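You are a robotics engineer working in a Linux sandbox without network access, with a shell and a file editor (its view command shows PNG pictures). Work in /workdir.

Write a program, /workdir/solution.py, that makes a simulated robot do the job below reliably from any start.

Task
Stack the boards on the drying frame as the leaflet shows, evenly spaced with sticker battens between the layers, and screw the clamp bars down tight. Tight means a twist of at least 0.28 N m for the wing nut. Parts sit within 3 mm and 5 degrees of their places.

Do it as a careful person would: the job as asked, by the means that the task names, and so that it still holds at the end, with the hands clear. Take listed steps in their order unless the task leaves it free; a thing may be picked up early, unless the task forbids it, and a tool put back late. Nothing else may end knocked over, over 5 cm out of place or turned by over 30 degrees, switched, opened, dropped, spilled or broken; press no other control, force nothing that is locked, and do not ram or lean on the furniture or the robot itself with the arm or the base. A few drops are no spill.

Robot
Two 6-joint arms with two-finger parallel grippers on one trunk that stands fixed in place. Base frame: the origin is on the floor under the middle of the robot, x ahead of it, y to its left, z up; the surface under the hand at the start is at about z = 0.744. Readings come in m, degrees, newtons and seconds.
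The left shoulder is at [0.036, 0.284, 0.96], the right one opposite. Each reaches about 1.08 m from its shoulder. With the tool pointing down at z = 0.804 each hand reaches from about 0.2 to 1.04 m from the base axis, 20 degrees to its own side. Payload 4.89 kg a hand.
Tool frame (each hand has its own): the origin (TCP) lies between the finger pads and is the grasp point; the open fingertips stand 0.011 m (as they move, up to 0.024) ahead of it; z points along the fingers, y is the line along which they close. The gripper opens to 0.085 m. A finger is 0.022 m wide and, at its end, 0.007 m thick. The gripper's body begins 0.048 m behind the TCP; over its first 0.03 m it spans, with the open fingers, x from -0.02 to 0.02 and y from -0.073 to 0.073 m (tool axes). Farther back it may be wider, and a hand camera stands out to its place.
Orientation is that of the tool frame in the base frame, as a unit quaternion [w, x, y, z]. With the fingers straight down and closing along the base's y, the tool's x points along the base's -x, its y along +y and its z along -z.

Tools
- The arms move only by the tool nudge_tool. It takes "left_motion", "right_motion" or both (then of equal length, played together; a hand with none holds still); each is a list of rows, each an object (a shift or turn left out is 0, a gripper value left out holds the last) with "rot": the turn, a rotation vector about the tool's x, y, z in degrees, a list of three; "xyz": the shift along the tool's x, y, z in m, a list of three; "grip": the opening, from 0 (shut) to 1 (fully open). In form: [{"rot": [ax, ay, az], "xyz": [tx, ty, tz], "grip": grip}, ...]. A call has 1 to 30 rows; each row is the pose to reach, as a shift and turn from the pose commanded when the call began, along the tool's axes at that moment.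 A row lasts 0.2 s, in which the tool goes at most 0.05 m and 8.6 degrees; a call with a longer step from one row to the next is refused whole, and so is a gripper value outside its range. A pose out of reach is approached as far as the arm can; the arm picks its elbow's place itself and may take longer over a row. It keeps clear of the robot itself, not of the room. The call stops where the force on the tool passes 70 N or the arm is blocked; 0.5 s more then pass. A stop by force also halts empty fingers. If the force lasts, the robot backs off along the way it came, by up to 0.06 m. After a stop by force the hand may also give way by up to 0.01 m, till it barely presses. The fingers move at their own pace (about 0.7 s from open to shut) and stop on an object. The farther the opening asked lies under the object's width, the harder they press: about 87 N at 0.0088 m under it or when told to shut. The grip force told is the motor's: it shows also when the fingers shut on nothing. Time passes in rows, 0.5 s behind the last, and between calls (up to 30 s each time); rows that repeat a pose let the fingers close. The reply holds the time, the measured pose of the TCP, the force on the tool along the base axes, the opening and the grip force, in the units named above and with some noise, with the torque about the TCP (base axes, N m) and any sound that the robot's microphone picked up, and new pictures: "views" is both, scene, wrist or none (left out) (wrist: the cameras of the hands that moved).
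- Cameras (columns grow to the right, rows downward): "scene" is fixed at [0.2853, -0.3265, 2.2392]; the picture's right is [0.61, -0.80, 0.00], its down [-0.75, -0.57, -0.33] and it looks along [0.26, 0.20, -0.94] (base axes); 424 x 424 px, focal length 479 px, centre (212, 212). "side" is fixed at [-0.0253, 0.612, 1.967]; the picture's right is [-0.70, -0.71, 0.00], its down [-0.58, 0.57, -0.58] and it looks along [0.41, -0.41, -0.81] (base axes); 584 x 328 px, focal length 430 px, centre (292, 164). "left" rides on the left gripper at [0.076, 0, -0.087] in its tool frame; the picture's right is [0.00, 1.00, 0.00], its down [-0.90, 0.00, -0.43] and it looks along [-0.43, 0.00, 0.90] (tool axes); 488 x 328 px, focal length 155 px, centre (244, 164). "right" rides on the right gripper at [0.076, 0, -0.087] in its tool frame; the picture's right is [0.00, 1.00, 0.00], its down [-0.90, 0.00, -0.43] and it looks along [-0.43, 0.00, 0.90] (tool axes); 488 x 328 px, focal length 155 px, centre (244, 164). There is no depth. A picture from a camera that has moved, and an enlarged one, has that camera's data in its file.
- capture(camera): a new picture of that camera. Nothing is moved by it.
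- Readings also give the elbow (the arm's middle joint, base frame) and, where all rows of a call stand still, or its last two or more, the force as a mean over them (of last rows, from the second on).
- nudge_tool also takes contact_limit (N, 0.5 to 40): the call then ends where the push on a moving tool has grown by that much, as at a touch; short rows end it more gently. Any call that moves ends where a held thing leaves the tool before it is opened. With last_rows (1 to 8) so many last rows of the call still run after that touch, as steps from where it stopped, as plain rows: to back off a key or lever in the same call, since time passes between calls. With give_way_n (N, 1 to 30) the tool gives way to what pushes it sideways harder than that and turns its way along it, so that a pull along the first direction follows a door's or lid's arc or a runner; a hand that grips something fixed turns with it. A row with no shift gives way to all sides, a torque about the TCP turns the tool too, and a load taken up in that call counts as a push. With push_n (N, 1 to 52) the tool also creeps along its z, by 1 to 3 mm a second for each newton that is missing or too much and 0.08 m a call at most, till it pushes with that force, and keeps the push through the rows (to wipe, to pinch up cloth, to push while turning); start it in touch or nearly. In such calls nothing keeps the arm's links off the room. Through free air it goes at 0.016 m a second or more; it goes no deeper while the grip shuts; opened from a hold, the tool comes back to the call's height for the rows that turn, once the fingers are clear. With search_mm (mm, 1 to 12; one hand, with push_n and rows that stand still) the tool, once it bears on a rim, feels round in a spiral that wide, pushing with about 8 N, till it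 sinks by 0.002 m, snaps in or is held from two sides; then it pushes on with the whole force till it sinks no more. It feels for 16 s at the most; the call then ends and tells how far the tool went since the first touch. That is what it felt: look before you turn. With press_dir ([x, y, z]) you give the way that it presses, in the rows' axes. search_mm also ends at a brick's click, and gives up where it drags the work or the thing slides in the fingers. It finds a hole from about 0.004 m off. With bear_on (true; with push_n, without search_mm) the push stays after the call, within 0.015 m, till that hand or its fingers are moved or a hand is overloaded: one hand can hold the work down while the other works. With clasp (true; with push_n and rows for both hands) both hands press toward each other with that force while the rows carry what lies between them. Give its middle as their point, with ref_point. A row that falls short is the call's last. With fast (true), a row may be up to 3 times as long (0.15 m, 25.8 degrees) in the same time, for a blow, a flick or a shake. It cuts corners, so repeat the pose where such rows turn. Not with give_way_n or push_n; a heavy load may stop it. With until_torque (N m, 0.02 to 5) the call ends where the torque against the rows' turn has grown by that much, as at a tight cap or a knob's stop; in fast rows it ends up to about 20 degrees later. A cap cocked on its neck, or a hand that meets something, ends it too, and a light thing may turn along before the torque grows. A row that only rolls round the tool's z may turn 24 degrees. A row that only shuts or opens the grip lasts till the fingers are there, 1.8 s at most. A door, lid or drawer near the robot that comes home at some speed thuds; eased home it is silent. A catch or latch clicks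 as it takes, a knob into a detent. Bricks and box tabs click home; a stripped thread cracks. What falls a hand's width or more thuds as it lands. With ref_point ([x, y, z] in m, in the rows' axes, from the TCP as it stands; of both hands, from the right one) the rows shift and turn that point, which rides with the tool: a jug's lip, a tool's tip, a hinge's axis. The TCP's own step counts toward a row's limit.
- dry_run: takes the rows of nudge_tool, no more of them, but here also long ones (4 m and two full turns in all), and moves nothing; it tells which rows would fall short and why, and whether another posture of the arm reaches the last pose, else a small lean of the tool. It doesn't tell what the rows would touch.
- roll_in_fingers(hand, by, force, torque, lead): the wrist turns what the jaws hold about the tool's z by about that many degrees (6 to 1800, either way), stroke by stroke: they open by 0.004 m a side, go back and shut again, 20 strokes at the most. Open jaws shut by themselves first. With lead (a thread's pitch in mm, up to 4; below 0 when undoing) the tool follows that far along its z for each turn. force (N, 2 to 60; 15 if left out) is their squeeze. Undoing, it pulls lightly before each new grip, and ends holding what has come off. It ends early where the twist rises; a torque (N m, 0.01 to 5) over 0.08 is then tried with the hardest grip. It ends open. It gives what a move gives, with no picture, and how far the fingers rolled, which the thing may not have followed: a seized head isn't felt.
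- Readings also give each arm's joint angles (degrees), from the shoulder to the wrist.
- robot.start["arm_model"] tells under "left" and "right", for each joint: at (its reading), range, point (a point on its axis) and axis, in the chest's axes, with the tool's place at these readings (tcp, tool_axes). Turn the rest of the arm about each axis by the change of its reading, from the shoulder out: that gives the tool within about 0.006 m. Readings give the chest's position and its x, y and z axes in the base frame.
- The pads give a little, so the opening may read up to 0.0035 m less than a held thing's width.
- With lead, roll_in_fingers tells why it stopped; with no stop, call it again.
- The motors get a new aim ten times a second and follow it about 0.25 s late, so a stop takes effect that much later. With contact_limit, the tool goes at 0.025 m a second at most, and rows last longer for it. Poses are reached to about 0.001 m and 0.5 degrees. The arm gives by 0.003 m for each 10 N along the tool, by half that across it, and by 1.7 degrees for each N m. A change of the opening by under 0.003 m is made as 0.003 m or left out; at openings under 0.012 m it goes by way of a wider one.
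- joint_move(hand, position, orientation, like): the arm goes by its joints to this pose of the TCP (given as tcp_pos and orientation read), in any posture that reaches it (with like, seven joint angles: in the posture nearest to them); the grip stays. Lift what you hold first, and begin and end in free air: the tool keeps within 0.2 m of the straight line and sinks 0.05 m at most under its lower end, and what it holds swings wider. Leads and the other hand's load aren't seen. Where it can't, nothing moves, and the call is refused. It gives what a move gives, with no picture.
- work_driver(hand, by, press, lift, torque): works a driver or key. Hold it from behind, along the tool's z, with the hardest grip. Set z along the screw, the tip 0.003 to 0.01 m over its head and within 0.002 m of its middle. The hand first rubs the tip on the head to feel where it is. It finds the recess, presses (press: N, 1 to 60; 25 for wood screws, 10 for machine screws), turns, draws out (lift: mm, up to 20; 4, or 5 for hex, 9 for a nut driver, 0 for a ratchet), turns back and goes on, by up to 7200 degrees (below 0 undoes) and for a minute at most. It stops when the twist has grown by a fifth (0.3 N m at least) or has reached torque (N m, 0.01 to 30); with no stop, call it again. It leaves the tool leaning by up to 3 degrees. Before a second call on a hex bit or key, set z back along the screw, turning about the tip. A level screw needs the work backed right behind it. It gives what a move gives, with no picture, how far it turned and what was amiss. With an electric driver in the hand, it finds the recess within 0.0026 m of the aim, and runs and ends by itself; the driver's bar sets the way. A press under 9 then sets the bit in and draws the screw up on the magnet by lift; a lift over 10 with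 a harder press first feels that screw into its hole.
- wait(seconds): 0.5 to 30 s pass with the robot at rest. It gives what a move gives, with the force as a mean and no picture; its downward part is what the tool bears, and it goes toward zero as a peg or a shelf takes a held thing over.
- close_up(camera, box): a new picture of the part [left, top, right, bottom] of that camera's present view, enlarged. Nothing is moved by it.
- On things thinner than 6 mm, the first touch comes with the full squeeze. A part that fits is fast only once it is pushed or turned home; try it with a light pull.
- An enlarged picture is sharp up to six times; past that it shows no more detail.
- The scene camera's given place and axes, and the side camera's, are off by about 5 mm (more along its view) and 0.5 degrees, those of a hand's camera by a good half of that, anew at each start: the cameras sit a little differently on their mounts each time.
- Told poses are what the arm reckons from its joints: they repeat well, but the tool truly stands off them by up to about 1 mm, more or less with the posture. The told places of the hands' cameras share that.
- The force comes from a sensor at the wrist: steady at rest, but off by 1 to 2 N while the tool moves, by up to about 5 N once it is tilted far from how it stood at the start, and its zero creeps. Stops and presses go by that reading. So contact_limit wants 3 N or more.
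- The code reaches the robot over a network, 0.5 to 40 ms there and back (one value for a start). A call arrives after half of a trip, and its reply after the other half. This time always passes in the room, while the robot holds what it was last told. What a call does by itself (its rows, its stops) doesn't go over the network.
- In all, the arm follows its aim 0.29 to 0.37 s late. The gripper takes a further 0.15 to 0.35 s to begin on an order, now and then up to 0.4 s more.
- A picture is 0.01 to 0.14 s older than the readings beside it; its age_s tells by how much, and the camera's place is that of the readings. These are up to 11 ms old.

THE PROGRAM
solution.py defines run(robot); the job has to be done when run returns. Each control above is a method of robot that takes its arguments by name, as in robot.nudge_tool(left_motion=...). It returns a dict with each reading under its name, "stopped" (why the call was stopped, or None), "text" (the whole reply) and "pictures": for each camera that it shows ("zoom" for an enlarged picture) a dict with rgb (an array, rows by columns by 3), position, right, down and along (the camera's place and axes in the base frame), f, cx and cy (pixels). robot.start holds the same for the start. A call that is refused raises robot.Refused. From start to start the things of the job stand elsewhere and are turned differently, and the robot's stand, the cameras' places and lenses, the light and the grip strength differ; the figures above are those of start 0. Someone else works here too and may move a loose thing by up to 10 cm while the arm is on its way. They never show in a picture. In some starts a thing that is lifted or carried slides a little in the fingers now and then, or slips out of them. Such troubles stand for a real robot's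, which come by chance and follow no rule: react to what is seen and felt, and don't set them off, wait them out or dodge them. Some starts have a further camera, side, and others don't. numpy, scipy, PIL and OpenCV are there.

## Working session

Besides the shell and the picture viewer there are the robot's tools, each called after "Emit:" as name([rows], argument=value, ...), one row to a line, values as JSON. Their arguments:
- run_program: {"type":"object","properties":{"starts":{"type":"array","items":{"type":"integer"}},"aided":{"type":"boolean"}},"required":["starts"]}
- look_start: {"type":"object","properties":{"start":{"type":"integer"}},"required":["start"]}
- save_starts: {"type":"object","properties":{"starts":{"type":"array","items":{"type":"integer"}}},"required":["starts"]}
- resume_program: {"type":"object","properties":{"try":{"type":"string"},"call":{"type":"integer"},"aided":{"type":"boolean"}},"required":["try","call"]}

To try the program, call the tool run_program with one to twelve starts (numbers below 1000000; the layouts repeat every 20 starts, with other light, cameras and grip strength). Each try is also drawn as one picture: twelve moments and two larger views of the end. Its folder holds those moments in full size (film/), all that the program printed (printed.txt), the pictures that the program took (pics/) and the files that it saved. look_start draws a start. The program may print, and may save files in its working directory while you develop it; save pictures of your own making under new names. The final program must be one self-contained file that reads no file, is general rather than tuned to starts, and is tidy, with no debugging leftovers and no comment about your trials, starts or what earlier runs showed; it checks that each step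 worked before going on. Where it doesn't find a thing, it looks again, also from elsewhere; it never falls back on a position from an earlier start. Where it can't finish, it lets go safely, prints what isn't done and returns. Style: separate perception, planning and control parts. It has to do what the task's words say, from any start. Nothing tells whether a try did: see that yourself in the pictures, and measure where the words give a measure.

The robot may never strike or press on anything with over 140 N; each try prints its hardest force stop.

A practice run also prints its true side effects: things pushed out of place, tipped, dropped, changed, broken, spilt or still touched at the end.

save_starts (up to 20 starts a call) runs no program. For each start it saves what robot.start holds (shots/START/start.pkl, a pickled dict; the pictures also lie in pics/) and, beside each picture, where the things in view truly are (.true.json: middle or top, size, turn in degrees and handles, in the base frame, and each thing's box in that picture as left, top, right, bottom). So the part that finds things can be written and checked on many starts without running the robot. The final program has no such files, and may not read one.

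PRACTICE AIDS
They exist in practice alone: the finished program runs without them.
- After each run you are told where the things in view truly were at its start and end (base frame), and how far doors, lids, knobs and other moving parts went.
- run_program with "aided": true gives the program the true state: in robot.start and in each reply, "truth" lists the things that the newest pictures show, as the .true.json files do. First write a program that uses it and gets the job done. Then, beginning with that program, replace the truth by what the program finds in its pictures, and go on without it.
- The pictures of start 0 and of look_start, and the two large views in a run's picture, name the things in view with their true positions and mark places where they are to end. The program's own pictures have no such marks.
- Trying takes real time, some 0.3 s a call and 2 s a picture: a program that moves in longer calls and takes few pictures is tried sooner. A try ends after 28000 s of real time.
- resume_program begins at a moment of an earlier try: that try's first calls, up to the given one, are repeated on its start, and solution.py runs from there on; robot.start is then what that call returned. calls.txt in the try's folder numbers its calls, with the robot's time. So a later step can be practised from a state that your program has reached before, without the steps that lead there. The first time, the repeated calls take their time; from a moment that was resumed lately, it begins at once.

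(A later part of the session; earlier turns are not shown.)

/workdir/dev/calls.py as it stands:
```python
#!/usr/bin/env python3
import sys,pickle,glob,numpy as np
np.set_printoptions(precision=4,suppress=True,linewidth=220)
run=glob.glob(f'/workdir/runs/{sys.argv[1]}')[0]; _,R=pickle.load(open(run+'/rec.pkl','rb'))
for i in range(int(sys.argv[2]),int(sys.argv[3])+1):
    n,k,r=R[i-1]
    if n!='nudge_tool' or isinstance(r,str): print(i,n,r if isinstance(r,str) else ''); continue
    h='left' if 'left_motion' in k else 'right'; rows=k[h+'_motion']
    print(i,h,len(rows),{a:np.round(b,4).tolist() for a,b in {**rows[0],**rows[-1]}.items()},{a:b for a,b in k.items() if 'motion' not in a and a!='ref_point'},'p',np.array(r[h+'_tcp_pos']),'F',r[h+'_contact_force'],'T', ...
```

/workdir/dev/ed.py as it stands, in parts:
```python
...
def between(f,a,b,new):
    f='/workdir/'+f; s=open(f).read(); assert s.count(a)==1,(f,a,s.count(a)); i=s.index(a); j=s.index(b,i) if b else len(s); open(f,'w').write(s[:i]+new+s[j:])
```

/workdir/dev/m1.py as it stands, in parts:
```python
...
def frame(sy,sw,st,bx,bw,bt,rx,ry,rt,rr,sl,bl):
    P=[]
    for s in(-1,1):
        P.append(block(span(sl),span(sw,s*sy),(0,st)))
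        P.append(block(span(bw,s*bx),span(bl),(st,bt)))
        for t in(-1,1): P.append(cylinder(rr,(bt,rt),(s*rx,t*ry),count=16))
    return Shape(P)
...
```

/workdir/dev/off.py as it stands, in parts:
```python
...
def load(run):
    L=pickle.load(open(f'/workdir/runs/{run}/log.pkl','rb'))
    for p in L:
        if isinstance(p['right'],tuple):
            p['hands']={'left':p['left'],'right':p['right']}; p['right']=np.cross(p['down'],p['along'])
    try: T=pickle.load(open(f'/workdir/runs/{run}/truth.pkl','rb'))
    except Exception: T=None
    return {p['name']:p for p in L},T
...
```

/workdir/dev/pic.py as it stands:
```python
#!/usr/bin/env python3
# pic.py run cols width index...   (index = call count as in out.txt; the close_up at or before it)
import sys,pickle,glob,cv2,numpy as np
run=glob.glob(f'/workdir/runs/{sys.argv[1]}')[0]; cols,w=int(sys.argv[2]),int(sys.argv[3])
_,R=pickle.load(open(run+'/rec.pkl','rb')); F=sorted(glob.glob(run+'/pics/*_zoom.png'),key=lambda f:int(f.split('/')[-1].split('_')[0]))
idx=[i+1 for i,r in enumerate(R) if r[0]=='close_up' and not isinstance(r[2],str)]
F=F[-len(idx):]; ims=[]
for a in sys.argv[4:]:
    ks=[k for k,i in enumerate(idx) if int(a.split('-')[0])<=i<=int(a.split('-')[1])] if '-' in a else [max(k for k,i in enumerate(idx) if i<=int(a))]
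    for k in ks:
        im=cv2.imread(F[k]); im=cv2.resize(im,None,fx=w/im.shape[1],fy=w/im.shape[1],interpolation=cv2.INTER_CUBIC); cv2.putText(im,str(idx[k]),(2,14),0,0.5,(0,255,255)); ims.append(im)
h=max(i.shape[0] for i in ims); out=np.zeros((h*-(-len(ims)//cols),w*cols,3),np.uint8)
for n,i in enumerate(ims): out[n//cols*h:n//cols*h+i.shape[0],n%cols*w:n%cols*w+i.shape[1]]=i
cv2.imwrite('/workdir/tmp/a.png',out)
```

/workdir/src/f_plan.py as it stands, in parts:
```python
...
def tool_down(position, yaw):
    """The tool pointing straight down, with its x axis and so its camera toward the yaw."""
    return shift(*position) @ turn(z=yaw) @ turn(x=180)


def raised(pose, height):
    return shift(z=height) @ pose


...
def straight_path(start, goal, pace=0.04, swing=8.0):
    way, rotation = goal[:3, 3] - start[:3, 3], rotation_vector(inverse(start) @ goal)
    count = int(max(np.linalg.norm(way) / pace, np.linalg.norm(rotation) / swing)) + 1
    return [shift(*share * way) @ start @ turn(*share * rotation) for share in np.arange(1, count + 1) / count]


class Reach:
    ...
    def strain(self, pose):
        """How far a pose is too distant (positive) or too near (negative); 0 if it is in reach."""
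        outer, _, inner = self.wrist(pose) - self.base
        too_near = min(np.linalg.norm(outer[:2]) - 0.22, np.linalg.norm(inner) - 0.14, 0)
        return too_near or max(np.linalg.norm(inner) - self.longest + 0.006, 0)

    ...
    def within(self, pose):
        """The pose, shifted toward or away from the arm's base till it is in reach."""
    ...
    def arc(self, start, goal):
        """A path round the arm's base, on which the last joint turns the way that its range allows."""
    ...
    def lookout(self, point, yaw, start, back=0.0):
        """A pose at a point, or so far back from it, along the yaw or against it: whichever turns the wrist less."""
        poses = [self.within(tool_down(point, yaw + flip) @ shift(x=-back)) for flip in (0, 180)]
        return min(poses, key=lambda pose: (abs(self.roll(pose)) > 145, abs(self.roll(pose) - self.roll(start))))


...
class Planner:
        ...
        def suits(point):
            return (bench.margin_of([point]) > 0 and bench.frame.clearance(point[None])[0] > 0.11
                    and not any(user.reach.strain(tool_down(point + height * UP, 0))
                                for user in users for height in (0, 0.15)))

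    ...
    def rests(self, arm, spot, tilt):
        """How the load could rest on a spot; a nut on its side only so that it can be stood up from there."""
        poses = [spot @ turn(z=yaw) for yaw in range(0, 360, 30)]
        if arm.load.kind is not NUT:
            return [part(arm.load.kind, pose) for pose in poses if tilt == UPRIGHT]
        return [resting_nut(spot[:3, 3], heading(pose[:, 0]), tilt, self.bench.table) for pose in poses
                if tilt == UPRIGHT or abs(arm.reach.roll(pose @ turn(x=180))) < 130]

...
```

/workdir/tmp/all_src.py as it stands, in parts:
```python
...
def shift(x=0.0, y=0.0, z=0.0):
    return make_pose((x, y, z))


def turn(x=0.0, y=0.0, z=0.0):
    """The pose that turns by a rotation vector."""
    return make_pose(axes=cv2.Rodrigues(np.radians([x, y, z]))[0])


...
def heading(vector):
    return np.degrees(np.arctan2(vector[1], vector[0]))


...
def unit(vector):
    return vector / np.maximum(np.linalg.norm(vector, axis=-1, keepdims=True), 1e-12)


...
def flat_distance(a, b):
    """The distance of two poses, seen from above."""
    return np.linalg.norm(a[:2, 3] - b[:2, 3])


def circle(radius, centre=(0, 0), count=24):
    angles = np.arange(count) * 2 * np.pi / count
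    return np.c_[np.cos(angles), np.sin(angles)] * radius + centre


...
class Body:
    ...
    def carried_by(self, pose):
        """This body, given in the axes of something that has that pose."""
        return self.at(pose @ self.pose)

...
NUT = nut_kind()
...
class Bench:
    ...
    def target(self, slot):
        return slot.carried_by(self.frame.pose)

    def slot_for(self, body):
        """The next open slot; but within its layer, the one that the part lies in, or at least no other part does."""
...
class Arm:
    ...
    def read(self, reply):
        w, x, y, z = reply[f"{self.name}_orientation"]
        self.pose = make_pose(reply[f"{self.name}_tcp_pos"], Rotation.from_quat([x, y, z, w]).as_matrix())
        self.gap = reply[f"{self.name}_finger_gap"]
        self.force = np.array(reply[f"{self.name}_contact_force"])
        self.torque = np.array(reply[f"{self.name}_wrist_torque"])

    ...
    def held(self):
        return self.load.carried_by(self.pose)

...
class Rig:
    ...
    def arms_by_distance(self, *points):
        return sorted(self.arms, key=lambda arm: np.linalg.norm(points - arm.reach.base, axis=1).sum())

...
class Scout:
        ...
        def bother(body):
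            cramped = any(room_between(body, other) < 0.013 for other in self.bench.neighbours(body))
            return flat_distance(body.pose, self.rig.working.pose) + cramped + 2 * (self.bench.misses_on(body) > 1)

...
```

```bash
cd /workdir && SKIP="RESULT\|load\|rolls" dev/L 034_start306 800 876 150; SKIP="RESULT" dev/L 034_start301 112 119 200;  python3 dev/calls.py 034_start301 122 129 | cut -c1-220; python3 dev/pic.py 034_start301 3 500 120 126 129
```

```text
[800 1499s] SLOT 18 wing nut
[807 1512s] nut (0.95, array([ 0.3483, -0.366 , 0.7573]), array([-0.9397, 0.342 , 0. ]), '[ 0. 0.7 -0.1]mm [ 0.26 -0.05 20. ]deg')
[809 1516s] ~ left hand would fall short: row 14, 15, 16, 17, 18, 19, 20, 21, 22, 23, 24, 25, 26, 27, 28, 29, 30 (row 14: the arm would meet the other
[811 1516s] grasp 20.1 right [-0.0173 0.0063 0.0108] [-0. 0. -1.] 0.034 room 0.0053 roll -44
[813 1523s] still there 0.9 1.0 [ 1.2 0.2 -0.3]mm [0. 0. 0.]deg
[820 1531s] put down [ 0.3289 -0.3201 0.7573] [-0.2273 -0.152 -0.9619] -26
[820 1531s] low route 0.04 6
[824 1539s] down [-0.2 -0.3 0.1]mm [ 0.09 -0.24 -0.01]deg [-0.2 -0.9 0.8]
[826 1541s] SLOT 18 wing nut
[833 1554s] nut (0.98, array([ 0.3302, -0.3322, 0.7573]), array([-0.9397, 0.342 , 0. ]), '[ 0. 0.8 -0.1]mm [-0.3 0.05 20. ]deg')
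[835 1558s] ~ left hand would fall short: row 14, 15, 16, 17, 18, 19, 20, 21, 22, 23, 24, 25, 26, 27, 28, 29, 30 (row 14: the arm would meet the other
[837 1558s] grasp 20.12 right [-0.0173 0.0063 0.0109] [-0. 0. -1.] 0.034 room 0.0053 roll -40
[839 1564s] still there 0.94 1.0 [ 1.3 0. -0.1]mm [0. 0. 0.]deg
[846 1572s] put down [ 0.3289 -0.3201 0.7573] [-0.2725 -0.1598 -0.9488] -25
[846 1572s] low route 0.04 7
[850 1580s] down [ 0.1 0.1 -0.8]mm [ 0.11 -0.23 0.08]deg [-0.2 -1.1 0.6]
[852 1583s] SLOT 18 wing nut
[859 1596s] nut (0.87, array([ 0.3348, -0.3298, 0.7573]), array([-0.9397, -0.342 , 0. ]), '[0. 0.3 0.5]mm [ -2.35 -0.42 -20. ]deg')
[860 1596s] grasp 10.52 right [-0.0169 -0.0016 0.0153] [-0.165 -0.0959 -0.9816] 0.0562 room 0.0003 roll -124
[862 1602s] still there 0.94 0.91 [ 1.3 0.9 -0.9]mm [0. 0. 0.]deg
[869 1611s] put down [ 0.3339 -0.3297 0.7482] [ 0.4684 -0.7298 -0.498 ] -84
[869 1611s] low route 0.08 14
[873 1618s] down [ 0.4 -0.6 0.2]mm [0.04 0.05 0.05]deg [ 0.2 -1.1 -1.6]
[875 1621s] SLOT 18 wing nut
[112 254s] inspect dark board [0.248 0.4717 0.7409] -> [0.248 0.4717 0.7409] 92.1 0.41 True
[114 254s] ~ left hand would fall short: row 15 (row 15: the arm would meet the robot's body; short by 0.005 m and 0.0 degrees; another posture of the arm reaches the last pose)
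[116 261s] ~ right hand would fall short: row 14, 15, 16, 17, 18, 19, 20, 21, 22, 23, 24, 25, 26, 27, 28, 29, 30 (row 14: the arm would meet the other arm; short by 0.115 m and 6.0 degrees; no clear p
[117 261s] ~ right hand would fall short: row 14, 15, 16, 17, 18, 19, 20, 21, 22, 23, 24, 25, 26, 27, 28, 29, 30 (row 14: the arm would meet the other arm; short by 0.115 m and 6.0 degrees; no clear p
[118 261s] grasp 6.32 left [ 0.0544 -0.0034 0.0306] [-0.1416 -0.2641 -0.954 ] 0.056 room 0.0031 roll 152
122 left 1 {'grip': 0.3824} {} p [0.2489 0.5259 0.7714] F [0.2, -1.2, -2.0] T [0.07, 0.11, -0.07] gap 0.043 53.0 
123 left 4 {'xyz': [-0.001, -0.0006, -0.0038], 'rot': [0.0, 0.0, 0.0]} {} p [0.2485 0.526  0.775 ] F [-0.3, -0.4, -4.4] T [0.02, 0.01, -0.02] gap 0.043 53.0 
124 close_up 
125 left 5 {'xyz': [-0.0101, -0.0062, -0.038], 'rot': [0.0, 0.0, 0.0]} {} p [0.2491 0.5259 0.8157] F [-0.9, -1.7, -4.9] T [0.2, -0.06, -0.02] gap 0.043 52.6 
126 close_up 
127 left 30 {'xyz': [-0.3325, 0.2489, -0.1312], 'rot': [-36.6805, -1.0582, -142.3328]} {} p [0.5385 0.2491 0.986 ] F [0.1, 1.8, -2.0] T [-0.29, 0.05, 0.03] gap 0.0423 48.1 
128 left 8 {'xyz': [0.111, -0.0323, -0.0283], 'rot': [5.1224, -5.8087, -38.65]} {} p [0.5077 0.134  0.9921] F [0.1, 2.0, -0.5] T [-0.36, 0.05, 0.01] gap 0.0423 47.6 
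129 close_up 
```

View /workdir/runs/034_start301/film.png

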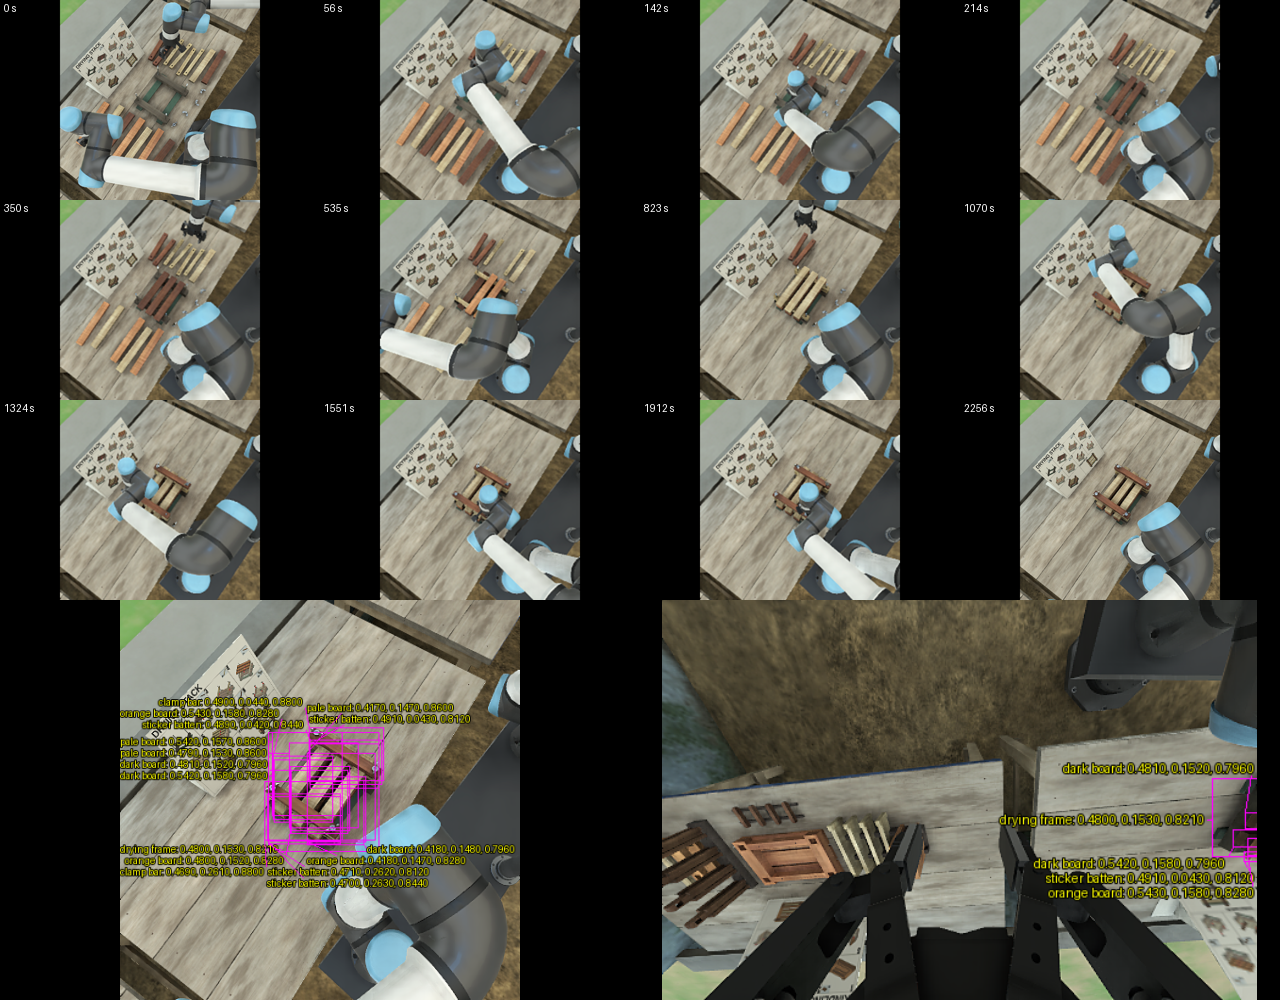

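```bash
cd /workdir && cp -r src tmp/src_034 && cat > tmp/e1.py <<'E'
exec(open('/workdir/dev/ed.py').read())
between('src/f_plan.py','''        Timber is swung round only''','''    def lookout(''','''        Timber rises outward from under the arm's shoulder, and is swung round only where its ends stay clear of it.
        """
        def out(pose, radius):
            spoke = (pose[:3, 3] - self.base) * (1, 1, 0)
            return shift(*max(0, radius - np.linalg.norm(spoke)) * unit(spoke)) @ pose if long_load else pose

        def aloft(pose):
            lowest = min(pose[2, 3] - 0.025, load.carried_by(pose).bottom if load else np.inf)
            return self.within(raised(out(pose, 0.32), max(0, ceiling - lowest)))

        long_load = load is not None and load.kind is not NUT
        up, over = aloft(start), aloft(goal)
        first, last = out(up, 0.42), out(over, 0.42)
        return (straight_path(start, up) + straight_path(up, first) + self.arc(first, last)
                + straight_path(last, over) + straight_path(over, goal))

''')
between('src/f_plan.py','''        bench, users = self.bench, [arm]
''','''    def rests(''','''        def bother(spot):
            cannot_lean = any(users[-1].reach.strain(tool_down(spot[:3, 3] + (*aside, 0), 0))
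                              for aside in circle(0.08, count=4))
            return flat_distance(spot, handy) + max(-spot[1, 3] * arm.reach.side, 0) + 0.3 * cannot_lean

        bench, users = self.bench, [arm]
        if arm.load.kind is NUT and bench.open_slots:
            users.append(self.rig.arms_by_distance(bench.target(bench.slot_for(arm.held)).position)[0])
        grid = [shift(0.03 * x, 0.03 * y) @ bench.frame.pose for x, y in itertools.product(range(-25, 26), repeat=2)]
        spots = [shift(*pose[:2, 3], bench.table) @ turn(z=heading(pose[:, 0])) for pose in grid + bench.vacated]
        handy = shift(*(2 * arm.held.position + (0.42, 0, 0)) / 3)  # toward where both hands work with ease
        return sorted((spot for spot in spots if suits(spot[:3, 3])), key=bother)

''')
E
python3 tmp/e1.py; dev/build.sh; python3 dev/t10.py | cut -c1-120
```

```text
0 4(0.05,0,2) 0 0 0 1 0 0 0 0 0 0 0 0 0 0 8>0 9>10>0 11>11>0 0  t=4
1 0 0 4(0.05,16,5) 1 0 0 0 0 0 2 0 0 0 0 0 D30:9>10>0 8>0 0 9>0  t=5
2 0 1 0 1 0 1 0 0 1 3 0 0 0 2 0 11>11>0 21>11>0 9>10>0 X  t=8
3 1 0 0 2 1 1 0 0 0 0 0 0 0 1 0 0 9>11>0 14>0 9>0  t=3
4 0 1 0 2 3 3(0.05,5,5) 0 0 0 0 0 0 0 0 0 26>0 8>0 8>0 9>11>0  t=3
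5 0 2 0 3 4(0.05,0,0) 3 0 0 0 0 0 0 0 1 0 8>0 9>10>0 5 9>0  t=4
6 3(0.06,28,5) 4(0.05,0,2) 0 0 1 3(0.05,0,0) 0 0 0 0 0 0 0 0 0 8>0 12>11>0 0 14>11>0  t=4
7 0 0 0 1 0 2 0 0 0 0 0 0 0 3 0 0 8>0 18>11>0 9>10>0  t=4
8 3(0.06,28,5) 0 3 2 0 1 0 0 0 0 0 0 0 0 0 8>0 9>0 14>10>0 0  t=2
9 2 0 1 5(0.03,0,0) 0 5(0.05,0,1) 3 0 1 0 0 0 0 0 0 0 22>10>0 17>11>0 9>0  t=7
10 0 0 0 0 0 1 0 1 0 0 0 0 0 0 0 9>10>0 8>0 9>0 0  t=3
11 3 3(0.05,0,0) 0 2 0 0 5(0.05,0,2) 0 0 0 0 0 0 0 0 0 9>11>0 9>0 9>0  t=4
12 0 0 2 1 0 0 1 1 1 1 0 0 0 0 0 0 9>10>0 14>0 8>0  t=3
13 0 0 0 0 0 0 0 0 1 0 0 0 0 0 0 8>0 9>10>0 8>0 1  t=3
14 0 0 0 0 0 1 1 0 10(0.05,13,-1) 0 0 0 0 0 0 16>11>0 2 9>0 9>10>0  t=7
15 0 0 0 0 1 0 1 0 0 0 0 0 0 0 0 12>0 8>0 7 9>10>5  t=3
16 0 0 0 0 0 1 0 0 0 1 0 0 0 0 7(0.02,13,3) 8>0 8>0 9>10>0 0  t=2
17 0 0 4(0.05,16,5) 0 3 0 0 1 0 0 0 0 0 0 0 8>0 9>0 12>11>0 0  t=3
18 0 0 0 1 1 0 0 0 0 0 0 0 0 0 0 12>11>0 D60:10>11>0 15>0 X  t=7
19 0 0 0 4(0.05,0,-1) 6(0.02,0,0) 3(0.05,5,2) 0 1 0 0 0 0 0 1 0 9>10>0 0 9>0 8>0  t=5
```

Emit:
run_program(starts=[321,326,338,331,332,322,324,329], aided=true)

```text
start 321: the program ran to its end; ended at 2270 s after 1116 calls; force stops 1, the hardest at 80 N; side effects: none; picture: runs/035_start321/film.png
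truly, at the start (base frame, m): drying frame middle [0.482, 0.153, 0.821], turned -84.0 degrees; dark board middle [0.248, 0.472, 0.75], turned -88.0 degrees; dark board middle [0.538, 0.506, 0.75], turned -83.0 degrees; dark board middle [0.355, -0.262, 0.75], turned -82.0 degrees; sticker batten middle [0.481, -0.201, 0.748], turned -85.0 degrees; sticker batten middle [0.526, -0.169, 0.748], turned -81.0 degrees; orange board middle [0.329, 0.465, 0.75], turned -83.0 degrees; orange board middle [0.464, 0.489, 0.75], turned -83.0 degrees; orange board middle [0.7, 0.558, 0.75], turned -79.0 degrees; sticker batten middle [0.585, -0.181, 0.748], turned -88.0 degrees; sticker batten middle [0.643, -0.174, 0.748], turned -83.0 degrees; pale board middle [0.394, 0.507, 0.75], turned 95.0 degrees; pale board middle [0.616, 0.511, 0.75], turned -81.0 degrees; pale board middle [0.42, -0.216, 0.75], turned -85.0 degrees; clamp bar middle [0.691, -0.125, 0.752], turned 95.0 degrees; clamp bar middle [0.758, -0.135, 0.752], turned -77.0 degrees
truly, at the end (base frame, m): drying frame middle [0.479, 0.154, 0.821], turned -86.0 degrees; dark board middle [0.54, 0.159, 0.796], turned 94.0 degrees; dark board middle [0.479, 0.154, 0.796], turned -86.0 degrees; dark board middle [0.417, 0.149, 0.796], turned -86.0 degrees; sticker batten middle [0.487, 0.043, 0.844], turned 4.0 degrees; sticker batten middle [0.487, 0.043, 0.812], turned 4.0 degrees; orange board middle [0.416, 0.149, 0.828], turned -86.0 degrees; orange board middle [0.479, 0.153, 0.828], turned -86.0 degrees; orange board middle [0.541, 0.157, 0.828], turned -86.0 degrees; sticker batten middle [0.471, 0.264, 0.812], turned 4.0 degrees; sticker batten middle [0.472, 0.263, 0.844], turned 4.0 degrees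; pale board middle [0.479, 0.154, 0.86], turned 94.0 degrees; pale board middle [0.541, 0.157, 0.86], turned -86.0 degrees; pale board middle [0.417, 0.149, 0.86], turned -86.0 degrees; clamp bar middle [0.486, 0.044, 0.88], turned -176.0 degrees; clamp bar middle [0.47, 0.262, 0.88], turned 4.0 degrees
Setback: stopped in row 7 (left hand): the force on the tool passed its limit at 80 N (the readings are from after the stop); the commanded pose is now the measured one
The stack is built and all wing nuts are tight.

start 326: the program ran to its end; ended at 2485 s after 1216 calls; force stops 0; side effects: none; picture: runs/035_start326/film.png
truly, at the start (base frame, m): drying frame middle [0.491, -0.078, 0.828], turned -94.0 degrees; dark board middle [0.28, 0.268, 0.757], turned -96.0 degrees; dark board middle [0.565, 0.319, 0.757], turned 89.0 degrees; dark board middle [0.28, -0.435, 0.757], turned 89.0 degrees; sticker batten middle [0.416, -0.378, 0.755], turned -95.0 degrees; sticker batten middle [0.469, -0.438, 0.755], turned -94.0 degrees; orange board middle [0.357, 0.309, 0.757], turned -89.0 degrees; orange board middle [0.503, 0.28, 0.757], turned -91.0 degrees; orange board middle [0.726, 0.28, 0.757], turned -97.0 degrees; sticker batten middle [0.526, -0.404, 0.755], turned -91.0 degrees; sticker batten middle [0.574, -0.396, 0.755], turned -91.0 degrees; pale board middle [0.443, 0.31, 0.757], turned -92.0 degrees; pale board middle [0.642, 0.281, 0.757], turned -95.0 degrees; pale board middle [0.354, -0.408, 0.757], turned -92.0 degrees; clamp bar middle [0.635, -0.408, 0.759], turned -95.0 degrees; clamp bar middle [0.698, -0.398, 0.759], turned -91.0 degrees
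truly, at the end (base frame, m): drying frame middle [0.492, -0.078, 0.828], turned -95.0 degrees; dark board middle [0.43, -0.073, 0.803], turned -95.0 degrees; dark board middle [0.492, -0.078, 0.803], turned 85.0 degrees; dark board middle [0.554, -0.084, 0.803], turned -95.0 degrees; sticker batten middle [0.482, -0.188, 0.819], turned -5.0 degrees; sticker batten middle [0.502, 0.032, 0.851], turned -5.0 degrees; orange board middle [0.43, -0.073, 0.835], turned -95.0 degrees; orange board middle [0.492, -0.078, 0.835], turned -95.0 degrees; orange board middle [0.553, -0.083, 0.835], turned -95.0 degrees; sticker batten middle [0.503, 0.031, 0.819], turned -5.0 degrees; sticker batten middle [0.482, -0.187, 0.851], turned -5.0 degrees; pale board middle [0.555, -0.083, 0.867], turned -95.0 degrees; pale board middle [0.429, -0.073, 0.867], turned -95.0 degrees; pale board middle [0.491, -0.078, 0.867], turned -95.0 degrees; clamp bar middle [0.483, -0.187, 0.887], turned -5.0 degrees; clamp bar middle [0.502, 0.031, 0.887], turned -5.0 degrees
Setback: the sticker batten slipped out of the fingers
Setback: the wing nut slipped out of the fingers
Setback: the fingers did not close on the wing nut
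Setback: the fingers did not close on the wing nut
Setback: the fingers did not close on the wing nut
Setback: the fingers did not close on the wing nut
The stack is built and all wing nuts are tight.

start 338: the program ran to its end; ended at 1931 s after 1050 calls; force stops 0; side effects: none; picture: runs/035_start338/film.png
truly, at the start (base frame, m): drying frame middle [0.668, -0.065, 0.811], turned -68.0 degrees; dark board middle [0.387, 0.234, 0.74], turned -81.0 degrees; dark board middle [0.673, 0.298, 0.74], turned -74.0 degrees; dark board middle [0.54, -0.449, 0.74], turned -76.0 degrees; sticker batten middle [0.685, -0.383, 0.738], turned -77.0 degrees; sticker batten middle [0.736, -0.392, 0.738], turned -77.0 degrees; orange board middle [0.463, 0.237, 0.74], turned -76.0 degrees; orange board middle [0.592, 0.311, 0.74], turned -76.0 degrees; orange board middle [0.824, 0.373, 0.74], turned -85.0 degrees; sticker batten middle [0.798, -0.423, 0.738], turned -79.0 degrees; sticker batten middle [0.831, -0.347, 0.738], turned -77.0 degrees; pale board middle [0.535, 0.254, 0.74], turned -76.0 degrees; pale board middle [0.751, 0.305, 0.74], turned -77.0 degrees; pale board middle [0.631, -0.462, 0.74], turned -76.0 degrees; clamp bar middle [0.902, -0.355, 0.742], turned -72.0 degrees; clamp bar middle [0.97, -0.376, 0.742], turned -75.0 degrees
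truly, at the end (base frame, m): drying frame middle [0.668, -0.065, 0.811], turned -68.0 degrees; dark board middle [0.669, -0.065, 0.786], turned -68.0 degrees; dark board middle [0.61, -0.088, 0.786], turned -68.0 degrees; dark board middle [0.725, -0.041, 0.786], turned -68.0 degrees; sticker batten middle [0.71, -0.167, 0.802], turned -158.0 degrees; sticker batten middle [0.71, -0.166, 0.834], turned -158.0 degrees; orange board middle [0.668, -0.065, 0.818], turned -68.0 degrees; orange board middle [0.611, -0.089, 0.818], turned -68.0 degrees; orange board middle [0.726, -0.041, 0.818], turned -68.0 degrees; sticker batten middle [0.627, 0.037, 0.834], turned 22.0 degrees; sticker batten middle [0.627, 0.037, 0.802], turned 23.0 degrees; pale board middle [0.668, -0.064, 0.85], turned -68.0 degrees; pale board middle [0.61, -0.088, 0.85], turned -68.0 degrees; pale board middle [0.725, -0.041, 0.85], turned -68.0 degrees; clamp bar middle [0.71, -0.167, 0.87], turned 22.0 degrees; clamp bar middle [0.626, 0.036, 0.87], turned 22.0 degrees
Setback: the dark board slipped out of the fingers
Setback: the orange board slipped out of the fingers
Setback: the pale board slipped out of the fingers
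Setback: the wing nut slipped out of the fingers
Setback: the fingers did not close on the wing nut
Setback: the fingers did not close on the wing nut
Setback: the wing nut slipped out of the fingers
Setback: the fingers did not close on the wing nut
Setback: the fingers did not close on the wing nut
Setback: the wing nut slipped out of the fingers
Setback: the fingers did not close on the wing nut
Setback: the fingers did not close on the wing nut
Setback: the fingers did not close on the wing nut
Setback: the fingers did not close on the wing nut
Setback: the fingers did not close on the wing nut
Setback: the fingers did not close on the wing nut
Giving up: the fingers did not close on the wing nut
Not done. Not in place: wing nut. Wing nuts not tight: 4.

start 331: the program ran to its end; ended at 2201 s after 1154 calls; force stops 0; side effects: none; picture: runs/035_start331/film.png
truly, at the start (base frame, m): drying frame middle [0.537, -0.024, 0.818], turned -95.0 degrees; dark board middle [0.359, 0.353, 0.747], turned -91.0 degrees; dark board middle [0.662, 0.381, 0.747], turned -94.0 degrees; dark board middle [0.311, -0.395, 0.747], turned -94.0 degrees; sticker batten middle [0.45, -0.342, 0.745], turned -94.0 degrees; sticker batten middle [0.492, -0.363, 0.745], turned -95.0 degrees; orange board middle [0.446, 0.332, 0.747], turned -94.0 degrees; orange board middle [0.594, 0.297, 0.747], turned -94.0 degrees; orange board middle [0.803, 0.294, 0.747], turned -92.0 degrees; sticker batten middle [0.562, -0.332, 0.745], turned -97.0 degrees; sticker batten middle [0.617, -0.34, 0.745], turned -94.0 degrees; pale board middle [0.505, 0.319, 0.747], turned -95.0 degrees; pale board middle [0.723, 0.306, 0.747], turned -96.0 degrees; pale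 board middle [0.382, -0.364, 0.747], turned -91.0 degrees; clamp bar middle [0.675, -0.346, 0.749], turned 92.0 degrees; clamp bar middle [0.775, -0.397, 0.749], turned -98.0 degrees
truly, at the end (base frame, m): drying frame middle [0.537, -0.025, 0.818], turned -95.0 degrees; dark board middle [0.538, -0.025, 0.793], turned -95.0 degrees; dark board middle [0.477, -0.019, 0.793], turned -96.0 degrees; dark board middle [0.599, -0.031, 0.793], turned 85.0 degrees; sticker batten middle [0.527, -0.135, 0.84], turned -6.0 degrees; sticker batten middle [0.549, 0.084, 0.84], turned -5.0 degrees; orange board middle [0.476, -0.019, 0.824], turned -96.0 degrees; orange board middle [0.537, -0.025, 0.824], turned -96.0 degrees; orange board middle [0.599, -0.031, 0.824], turned -96.0 degrees; sticker batten middle [0.527, -0.134, 0.809], turned -5.0 degrees; sticker batten middle [0.548, 0.084, 0.808], turned -6.0 degrees; pale board middle [0.536, -0.025, 0.856], turned -96.0 degrees; pale board middle [0.599, -0.032, 0.856], turned -96.0 degrees; pale board middle [0.475, -0.019, 0.856], turned -95.0 degrees; clamp bar middle [0.528, -0.134, 0.876], turned 174.0 degrees; clamp bar middle [0.547, 0.084, 0.876], turned -6.0 degrees
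The stack is built and all wing nuts are tight.

start 332: the program ran to its end; ended at 2151 s after 1063 calls; force stops 0; side effects: none; picture: runs/035_start332/film.png
truly, at the start (base frame, m): drying frame middle [0.673, -0.009, 0.827], turned -99.0 degrees; dark board middle [0.519, 0.426, 0.756], turned -97.0 degrees; dark board middle [0.796, 0.297, 0.756], turned -98.0 degrees; dark board middle [0.4, -0.342, 0.756], turned -92.0 degrees; sticker batten middle [0.559, -0.309, 0.754], turned -96.0 degrees; sticker batten middle [0.604, -0.311, 0.754], turned -98.0 degrees; orange board middle [0.574, 0.36, 0.756], turned -97.0 degrees; orange board middle [0.718, 0.312, 0.756], turned -92.0 degrees; orange board middle [0.939, 0.365, 0.756], turned -96.0 degrees; sticker batten middle [0.657, -0.317, 0.754], turned -96.0 degrees; sticker batten middle [0.718, -0.332, 0.754], turned -96.0 degrees; pale board middle [0.64, 0.343, 0.756], turned -99.0 degrees; pale board middle [0.866, 0.307, 0.756], turned -97.0 degrees; pale board middle [0.494, -0.349, 0.756], turned -97.0 degrees; clamp bar middle [0.77, -0.358, 0.758], turned -101.0 degrees; clamp bar middle [0.858, -0.293, 0.758], turned -95.0 degrees
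truly, at the end (base frame, m): drying frame middle [0.672, -0.01, 0.827], turned -99.0 degrees; dark board middle [0.672, -0.01, 0.802], turned -99.0 degrees; dark board middle [0.611, 0.001, 0.802], turned -100.0 degrees; dark board middle [0.733, -0.019, 0.802], turned -100.0 degrees; sticker batten middle [0.653, -0.119, 0.849], turned -9.0 degrees; sticker batten middle [0.69, 0.099, 0.818], turned -9.0 degrees; orange board middle [0.61, 0.0, 0.833], turned -100.0 degrees; orange board middle [0.672, -0.01, 0.834], turned -100.0 degrees; orange board middle [0.733, -0.02, 0.834], turned -99.0 degrees; sticker batten middle [0.653, -0.119, 0.818], turned -9.0 degrees; sticker batten middle [0.691, 0.099, 0.849], turned -9.0 degrees; pale board middle [0.671, -0.009, 0.865], turned -100.0 degrees; pale board middle [0.61, 0.001, 0.865], turned -100.0 degrees; pale board middle [0.733, -0.02, 0.865], turned -100.0 degrees; clamp bar middle [0.689, 0.099, 0.885], turned -10.0 degrees; clamp bar middle [0.653, -0.118, 0.885], turned -10.0 degrees
Setback: the sticker batten slipped out of the fingers
The stack is built and all wing nuts are tight.

start 322: the program ran to its end; ended at 2142 s after 1057 calls; force stops 0; side effects: none; picture: runs/035_start322/film.png
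truly, at the start (base frame, m): drying frame middle [0.667, -0.024, 0.819], turned -91.0 degrees; dark board middle [0.476, 0.349, 0.749], turned -95.0 degrees; dark board middle [0.779, 0.31, 0.749], turned -91.0 degrees; dark board middle [0.458, -0.443, 0.749], turned -93.0 degrees; sticker batten middle [0.603, -0.374, 0.747], turned 86.0 degrees; sticker batten middle [0.675, -0.35, 0.747], turned -92.0 degrees; orange board middle [0.554, 0.375, 0.749], turned 92.0 degrees; orange board middle [0.696, 0.301, 0.749], turned -95.0 degrees; orange board middle [0.931, 0.332, 0.749], turned -93.0 degrees; sticker batten middle [0.724, -0.38, 0.747], turned -89.0 degrees; sticker batten middle [0.772, -0.393, 0.747], turned -92.0 degrees; pale board middle [0.624, 0.295, 0.749], turned -90.0 degrees; pale board middle [0.843, 0.277, 0.749], turned -89.0 degrees; pale board middle [0.53, -0.409, 0.749], turned -87.0 degrees; clamp bar middle [0.824, -0.39, 0.751], turned -92.0 degrees; clamp bar middle [0.881, -0.351, 0.751], turned -91.0 degrees
truly, at the end (base frame, m): drying frame middle [0.667, -0.024, 0.819], turned -91.0 degrees; dark board middle [0.667, -0.024, 0.794], turned -91.0 degrees; dark board middle [0.604, -0.021, 0.794], turned -92.0 degrees; dark board middle [0.729, -0.025, 0.794], turned -92.0 degrees; sticker batten middle [0.67, 0.087, 0.81], turned 179.0 degrees; sticker batten middle [0.665, -0.133, 0.81], turned 179.0 degrees; orange board middle [0.605, -0.023, 0.826], turned 88.0 degrees; orange board middle [0.667, -0.024, 0.826], turned -92.0 degrees; orange board middle [0.73, -0.025, 0.826], turned -91.0 degrees; sticker batten middle [0.665, -0.134, 0.842], turned -1.0 degrees; sticker batten middle [0.671, 0.086, 0.842],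 turned -1.0 degrees; pale board middle [0.667, -0.023, 0.858], turned -92.0 degrees; pale board middle [0.606, -0.022, 0.858], turned -92.0 degrees; pale board middle [0.729, -0.026, 0.858], turned -92.0 degrees; clamp bar middle [0.669, 0.086, 0.878], turned -2.0 degrees; clamp bar middle [0.665, -0.133, 0.878], turned 178.0 degrees
Setback: the fingers did not close on the wing nut
Setback: the wing nut slipped out of the fingers
The stack is built and all wing nuts are tight.

start 324: the program ran to its end; ended at 2333 s after 1160 calls; force stops 0; side effects: none; picture: runs/035_start324/film.png
truly, at the start (base frame, m): drying frame middle [0.692, -0.032, 0.814], turned -105.0 degrees; dark board middle [0.53, 0.344, 0.743], turned -102.0 degrees; dark board middle [0.849, 0.293, 0.743], turned -102.0 degrees; dark board middle [0.388, -0.359, 0.743], turned -100.0 degrees; sticker batten middle [0.54, -0.325, 0.741], turned -104.0 degrees; sticker batten middle [0.589, -0.377, 0.741], turned -104.0 degrees; orange board middle [0.619, 0.339, 0.743], turned -108.0 degrees; orange board middle [0.762, 0.283, 0.743], turned -110.0 degrees; orange board middle [0.953, 0.12, 0.743], turned -104.0 degrees; sticker batten middle [0.642, -0.352, 0.741], turned -101.0 degrees; sticker batten middle [0.685, -0.368, 0.741], turned -103.0 degrees; pale board middle [0.688, 0.309, 0.743], turned -102.0 degrees; pale board middle [0.91, 0.264, 0.743], turned -102.0 degrees; pale board middle [0.485, -0.318, 0.743], turned -103.0 degrees; clamp bar middle [0.743, -0.421, 0.745], turned -110.0 degrees; clamp bar middle [0.879, -0.429, 0.745], turned -91.0 degrees
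truly, at the end (base frame, m): drying frame middle [0.691, -0.033, 0.814], turned -108.0 degrees; dark board middle [0.691, -0.033, 0.789], turned -107.0 degrees; dark board middle [0.632, -0.015, 0.789], turned -108.0 degrees; dark board middle [0.75, -0.051, 0.789], turned -108.0 degrees; sticker batten middle [0.724, 0.071, 0.805], turned -18.0 degrees; sticker batten middle [0.725, 0.072, 0.837], turned -17.0 degrees; orange board middle [0.751, -0.051, 0.821], turned -108.0 degrees; orange board middle [0.632, -0.014, 0.821], turned -108.0 degrees; orange board middle [0.692, -0.032, 0.821], turned -108.0 degrees; sticker batten middle [0.658, -0.138, 0.805], turned -18.0 degrees; sticker batten middle [0.658, -0.137, 0.837], turned -17.0 degrees; pale board middle [0.691, -0.033, 0.853], turned -108.0 degrees; pale board middle [0.749, -0.051, 0.853], turned -108.0 degrees; pale board middle [0.632, -0.013, 0.853], turned -108.0 degrees; clamp bar middle [0.659, -0.137, 0.873], turned -18.0 degrees; clamp bar middle [0.725, 0.071, 0.873], turned -18.0 degrees
Setback: the dark board is no longer where it was
Setback: the fingers did not close on the wing nut
Setback: the fingers did not close on the wing nut
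The stack is built and all wing nuts are tight.

start 329: the program ran to its end; ended at 2261 s after 1142 calls; force stops 0; side effects: none; picture: runs/035_start329/film.png
truly, at the start (base frame, m): drying frame middle [0.537, -0.001, 0.827], turned -92.0 degrees; dark board middle [0.318, 0.352, 0.756], turned -93.0 degrees; dark board middle [0.618, 0.343, 0.756], turned -92.0 degrees; dark board middle [0.255, -0.349, 0.756], turned -92.0 degrees; sticker batten middle [0.418, -0.376, 0.754], turned -91.0 degrees; sticker batten middle [0.487, -0.297, 0.754], turned -93.0 degrees; orange board middle [0.402, 0.331, 0.756], turned -93.0 degrees; orange board middle [0.54, 0.378, 0.756], turned -98.0 degrees; orange board middle [0.741, 0.253, 0.756], turned -94.0 degrees; sticker batten middle [0.525, -0.337, 0.754], turned -94.0 degrees; sticker batten middle [0.573, -0.39, 0.754], turned -94.0 degrees; pale board middle [0.465, 0.343, 0.756], turned -93.0 degrees; pale board middle [0.687, 0.329, 0.756], turned -94.0 degrees; pale board middle [0.361, -0.345, 0.756], turned -94.0 degrees; clamp bar middle [0.645, -0.341, 0.758], turned -98.0 degrees; clamp bar middle [0.703, -0.349, 0.758], turned -94.0 degrees
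truly, at the end (base frame, m): drying frame middle [0.536, -0.001, 0.827], turned -93.0 degrees; dark board middle [0.536, -0.001, 0.802], turned -92.0 degrees; dark board middle [0.474, 0.002, 0.802], turned -93.0 degrees; dark board middle [0.598, -0.004, 0.802], turned 87.0 degrees; sticker batten middle [0.541, 0.109, 0.85], turned -3.0 degrees; sticker batten middle [0.531, -0.11, 0.818], turned -3.0 degrees; orange board middle [0.473, 0.002, 0.834], turned -92.0 degrees; orange board middle [0.597, -0.004, 0.834], turned -92.0 degrees; orange board middle [0.535, -0.001, 0.834], turned -93.0 degrees; sticker batten middle [0.541, 0.109, 0.818], turned -3.0 degrees; sticker batten middle [0.531, -0.11, 0.85], turned -2.0 degrees; pale board middle [0.536, -0.001, 0.866], turned -92.0 degrees; pale board middle [0.473, 0.002, 0.865], turned -93.0 degrees; pale board middle [0.599, -0.004, 0.866], turned -92.0 degrees; clamp bar middle [0.532, -0.111, 0.885], turned -2.0 degrees; clamp bar middle [0.541, 0.108, 0.886], turned -3.0 degrees
Setback: the fingers met something beside the orange board
The stack is built and all wing nuts are tight.
```

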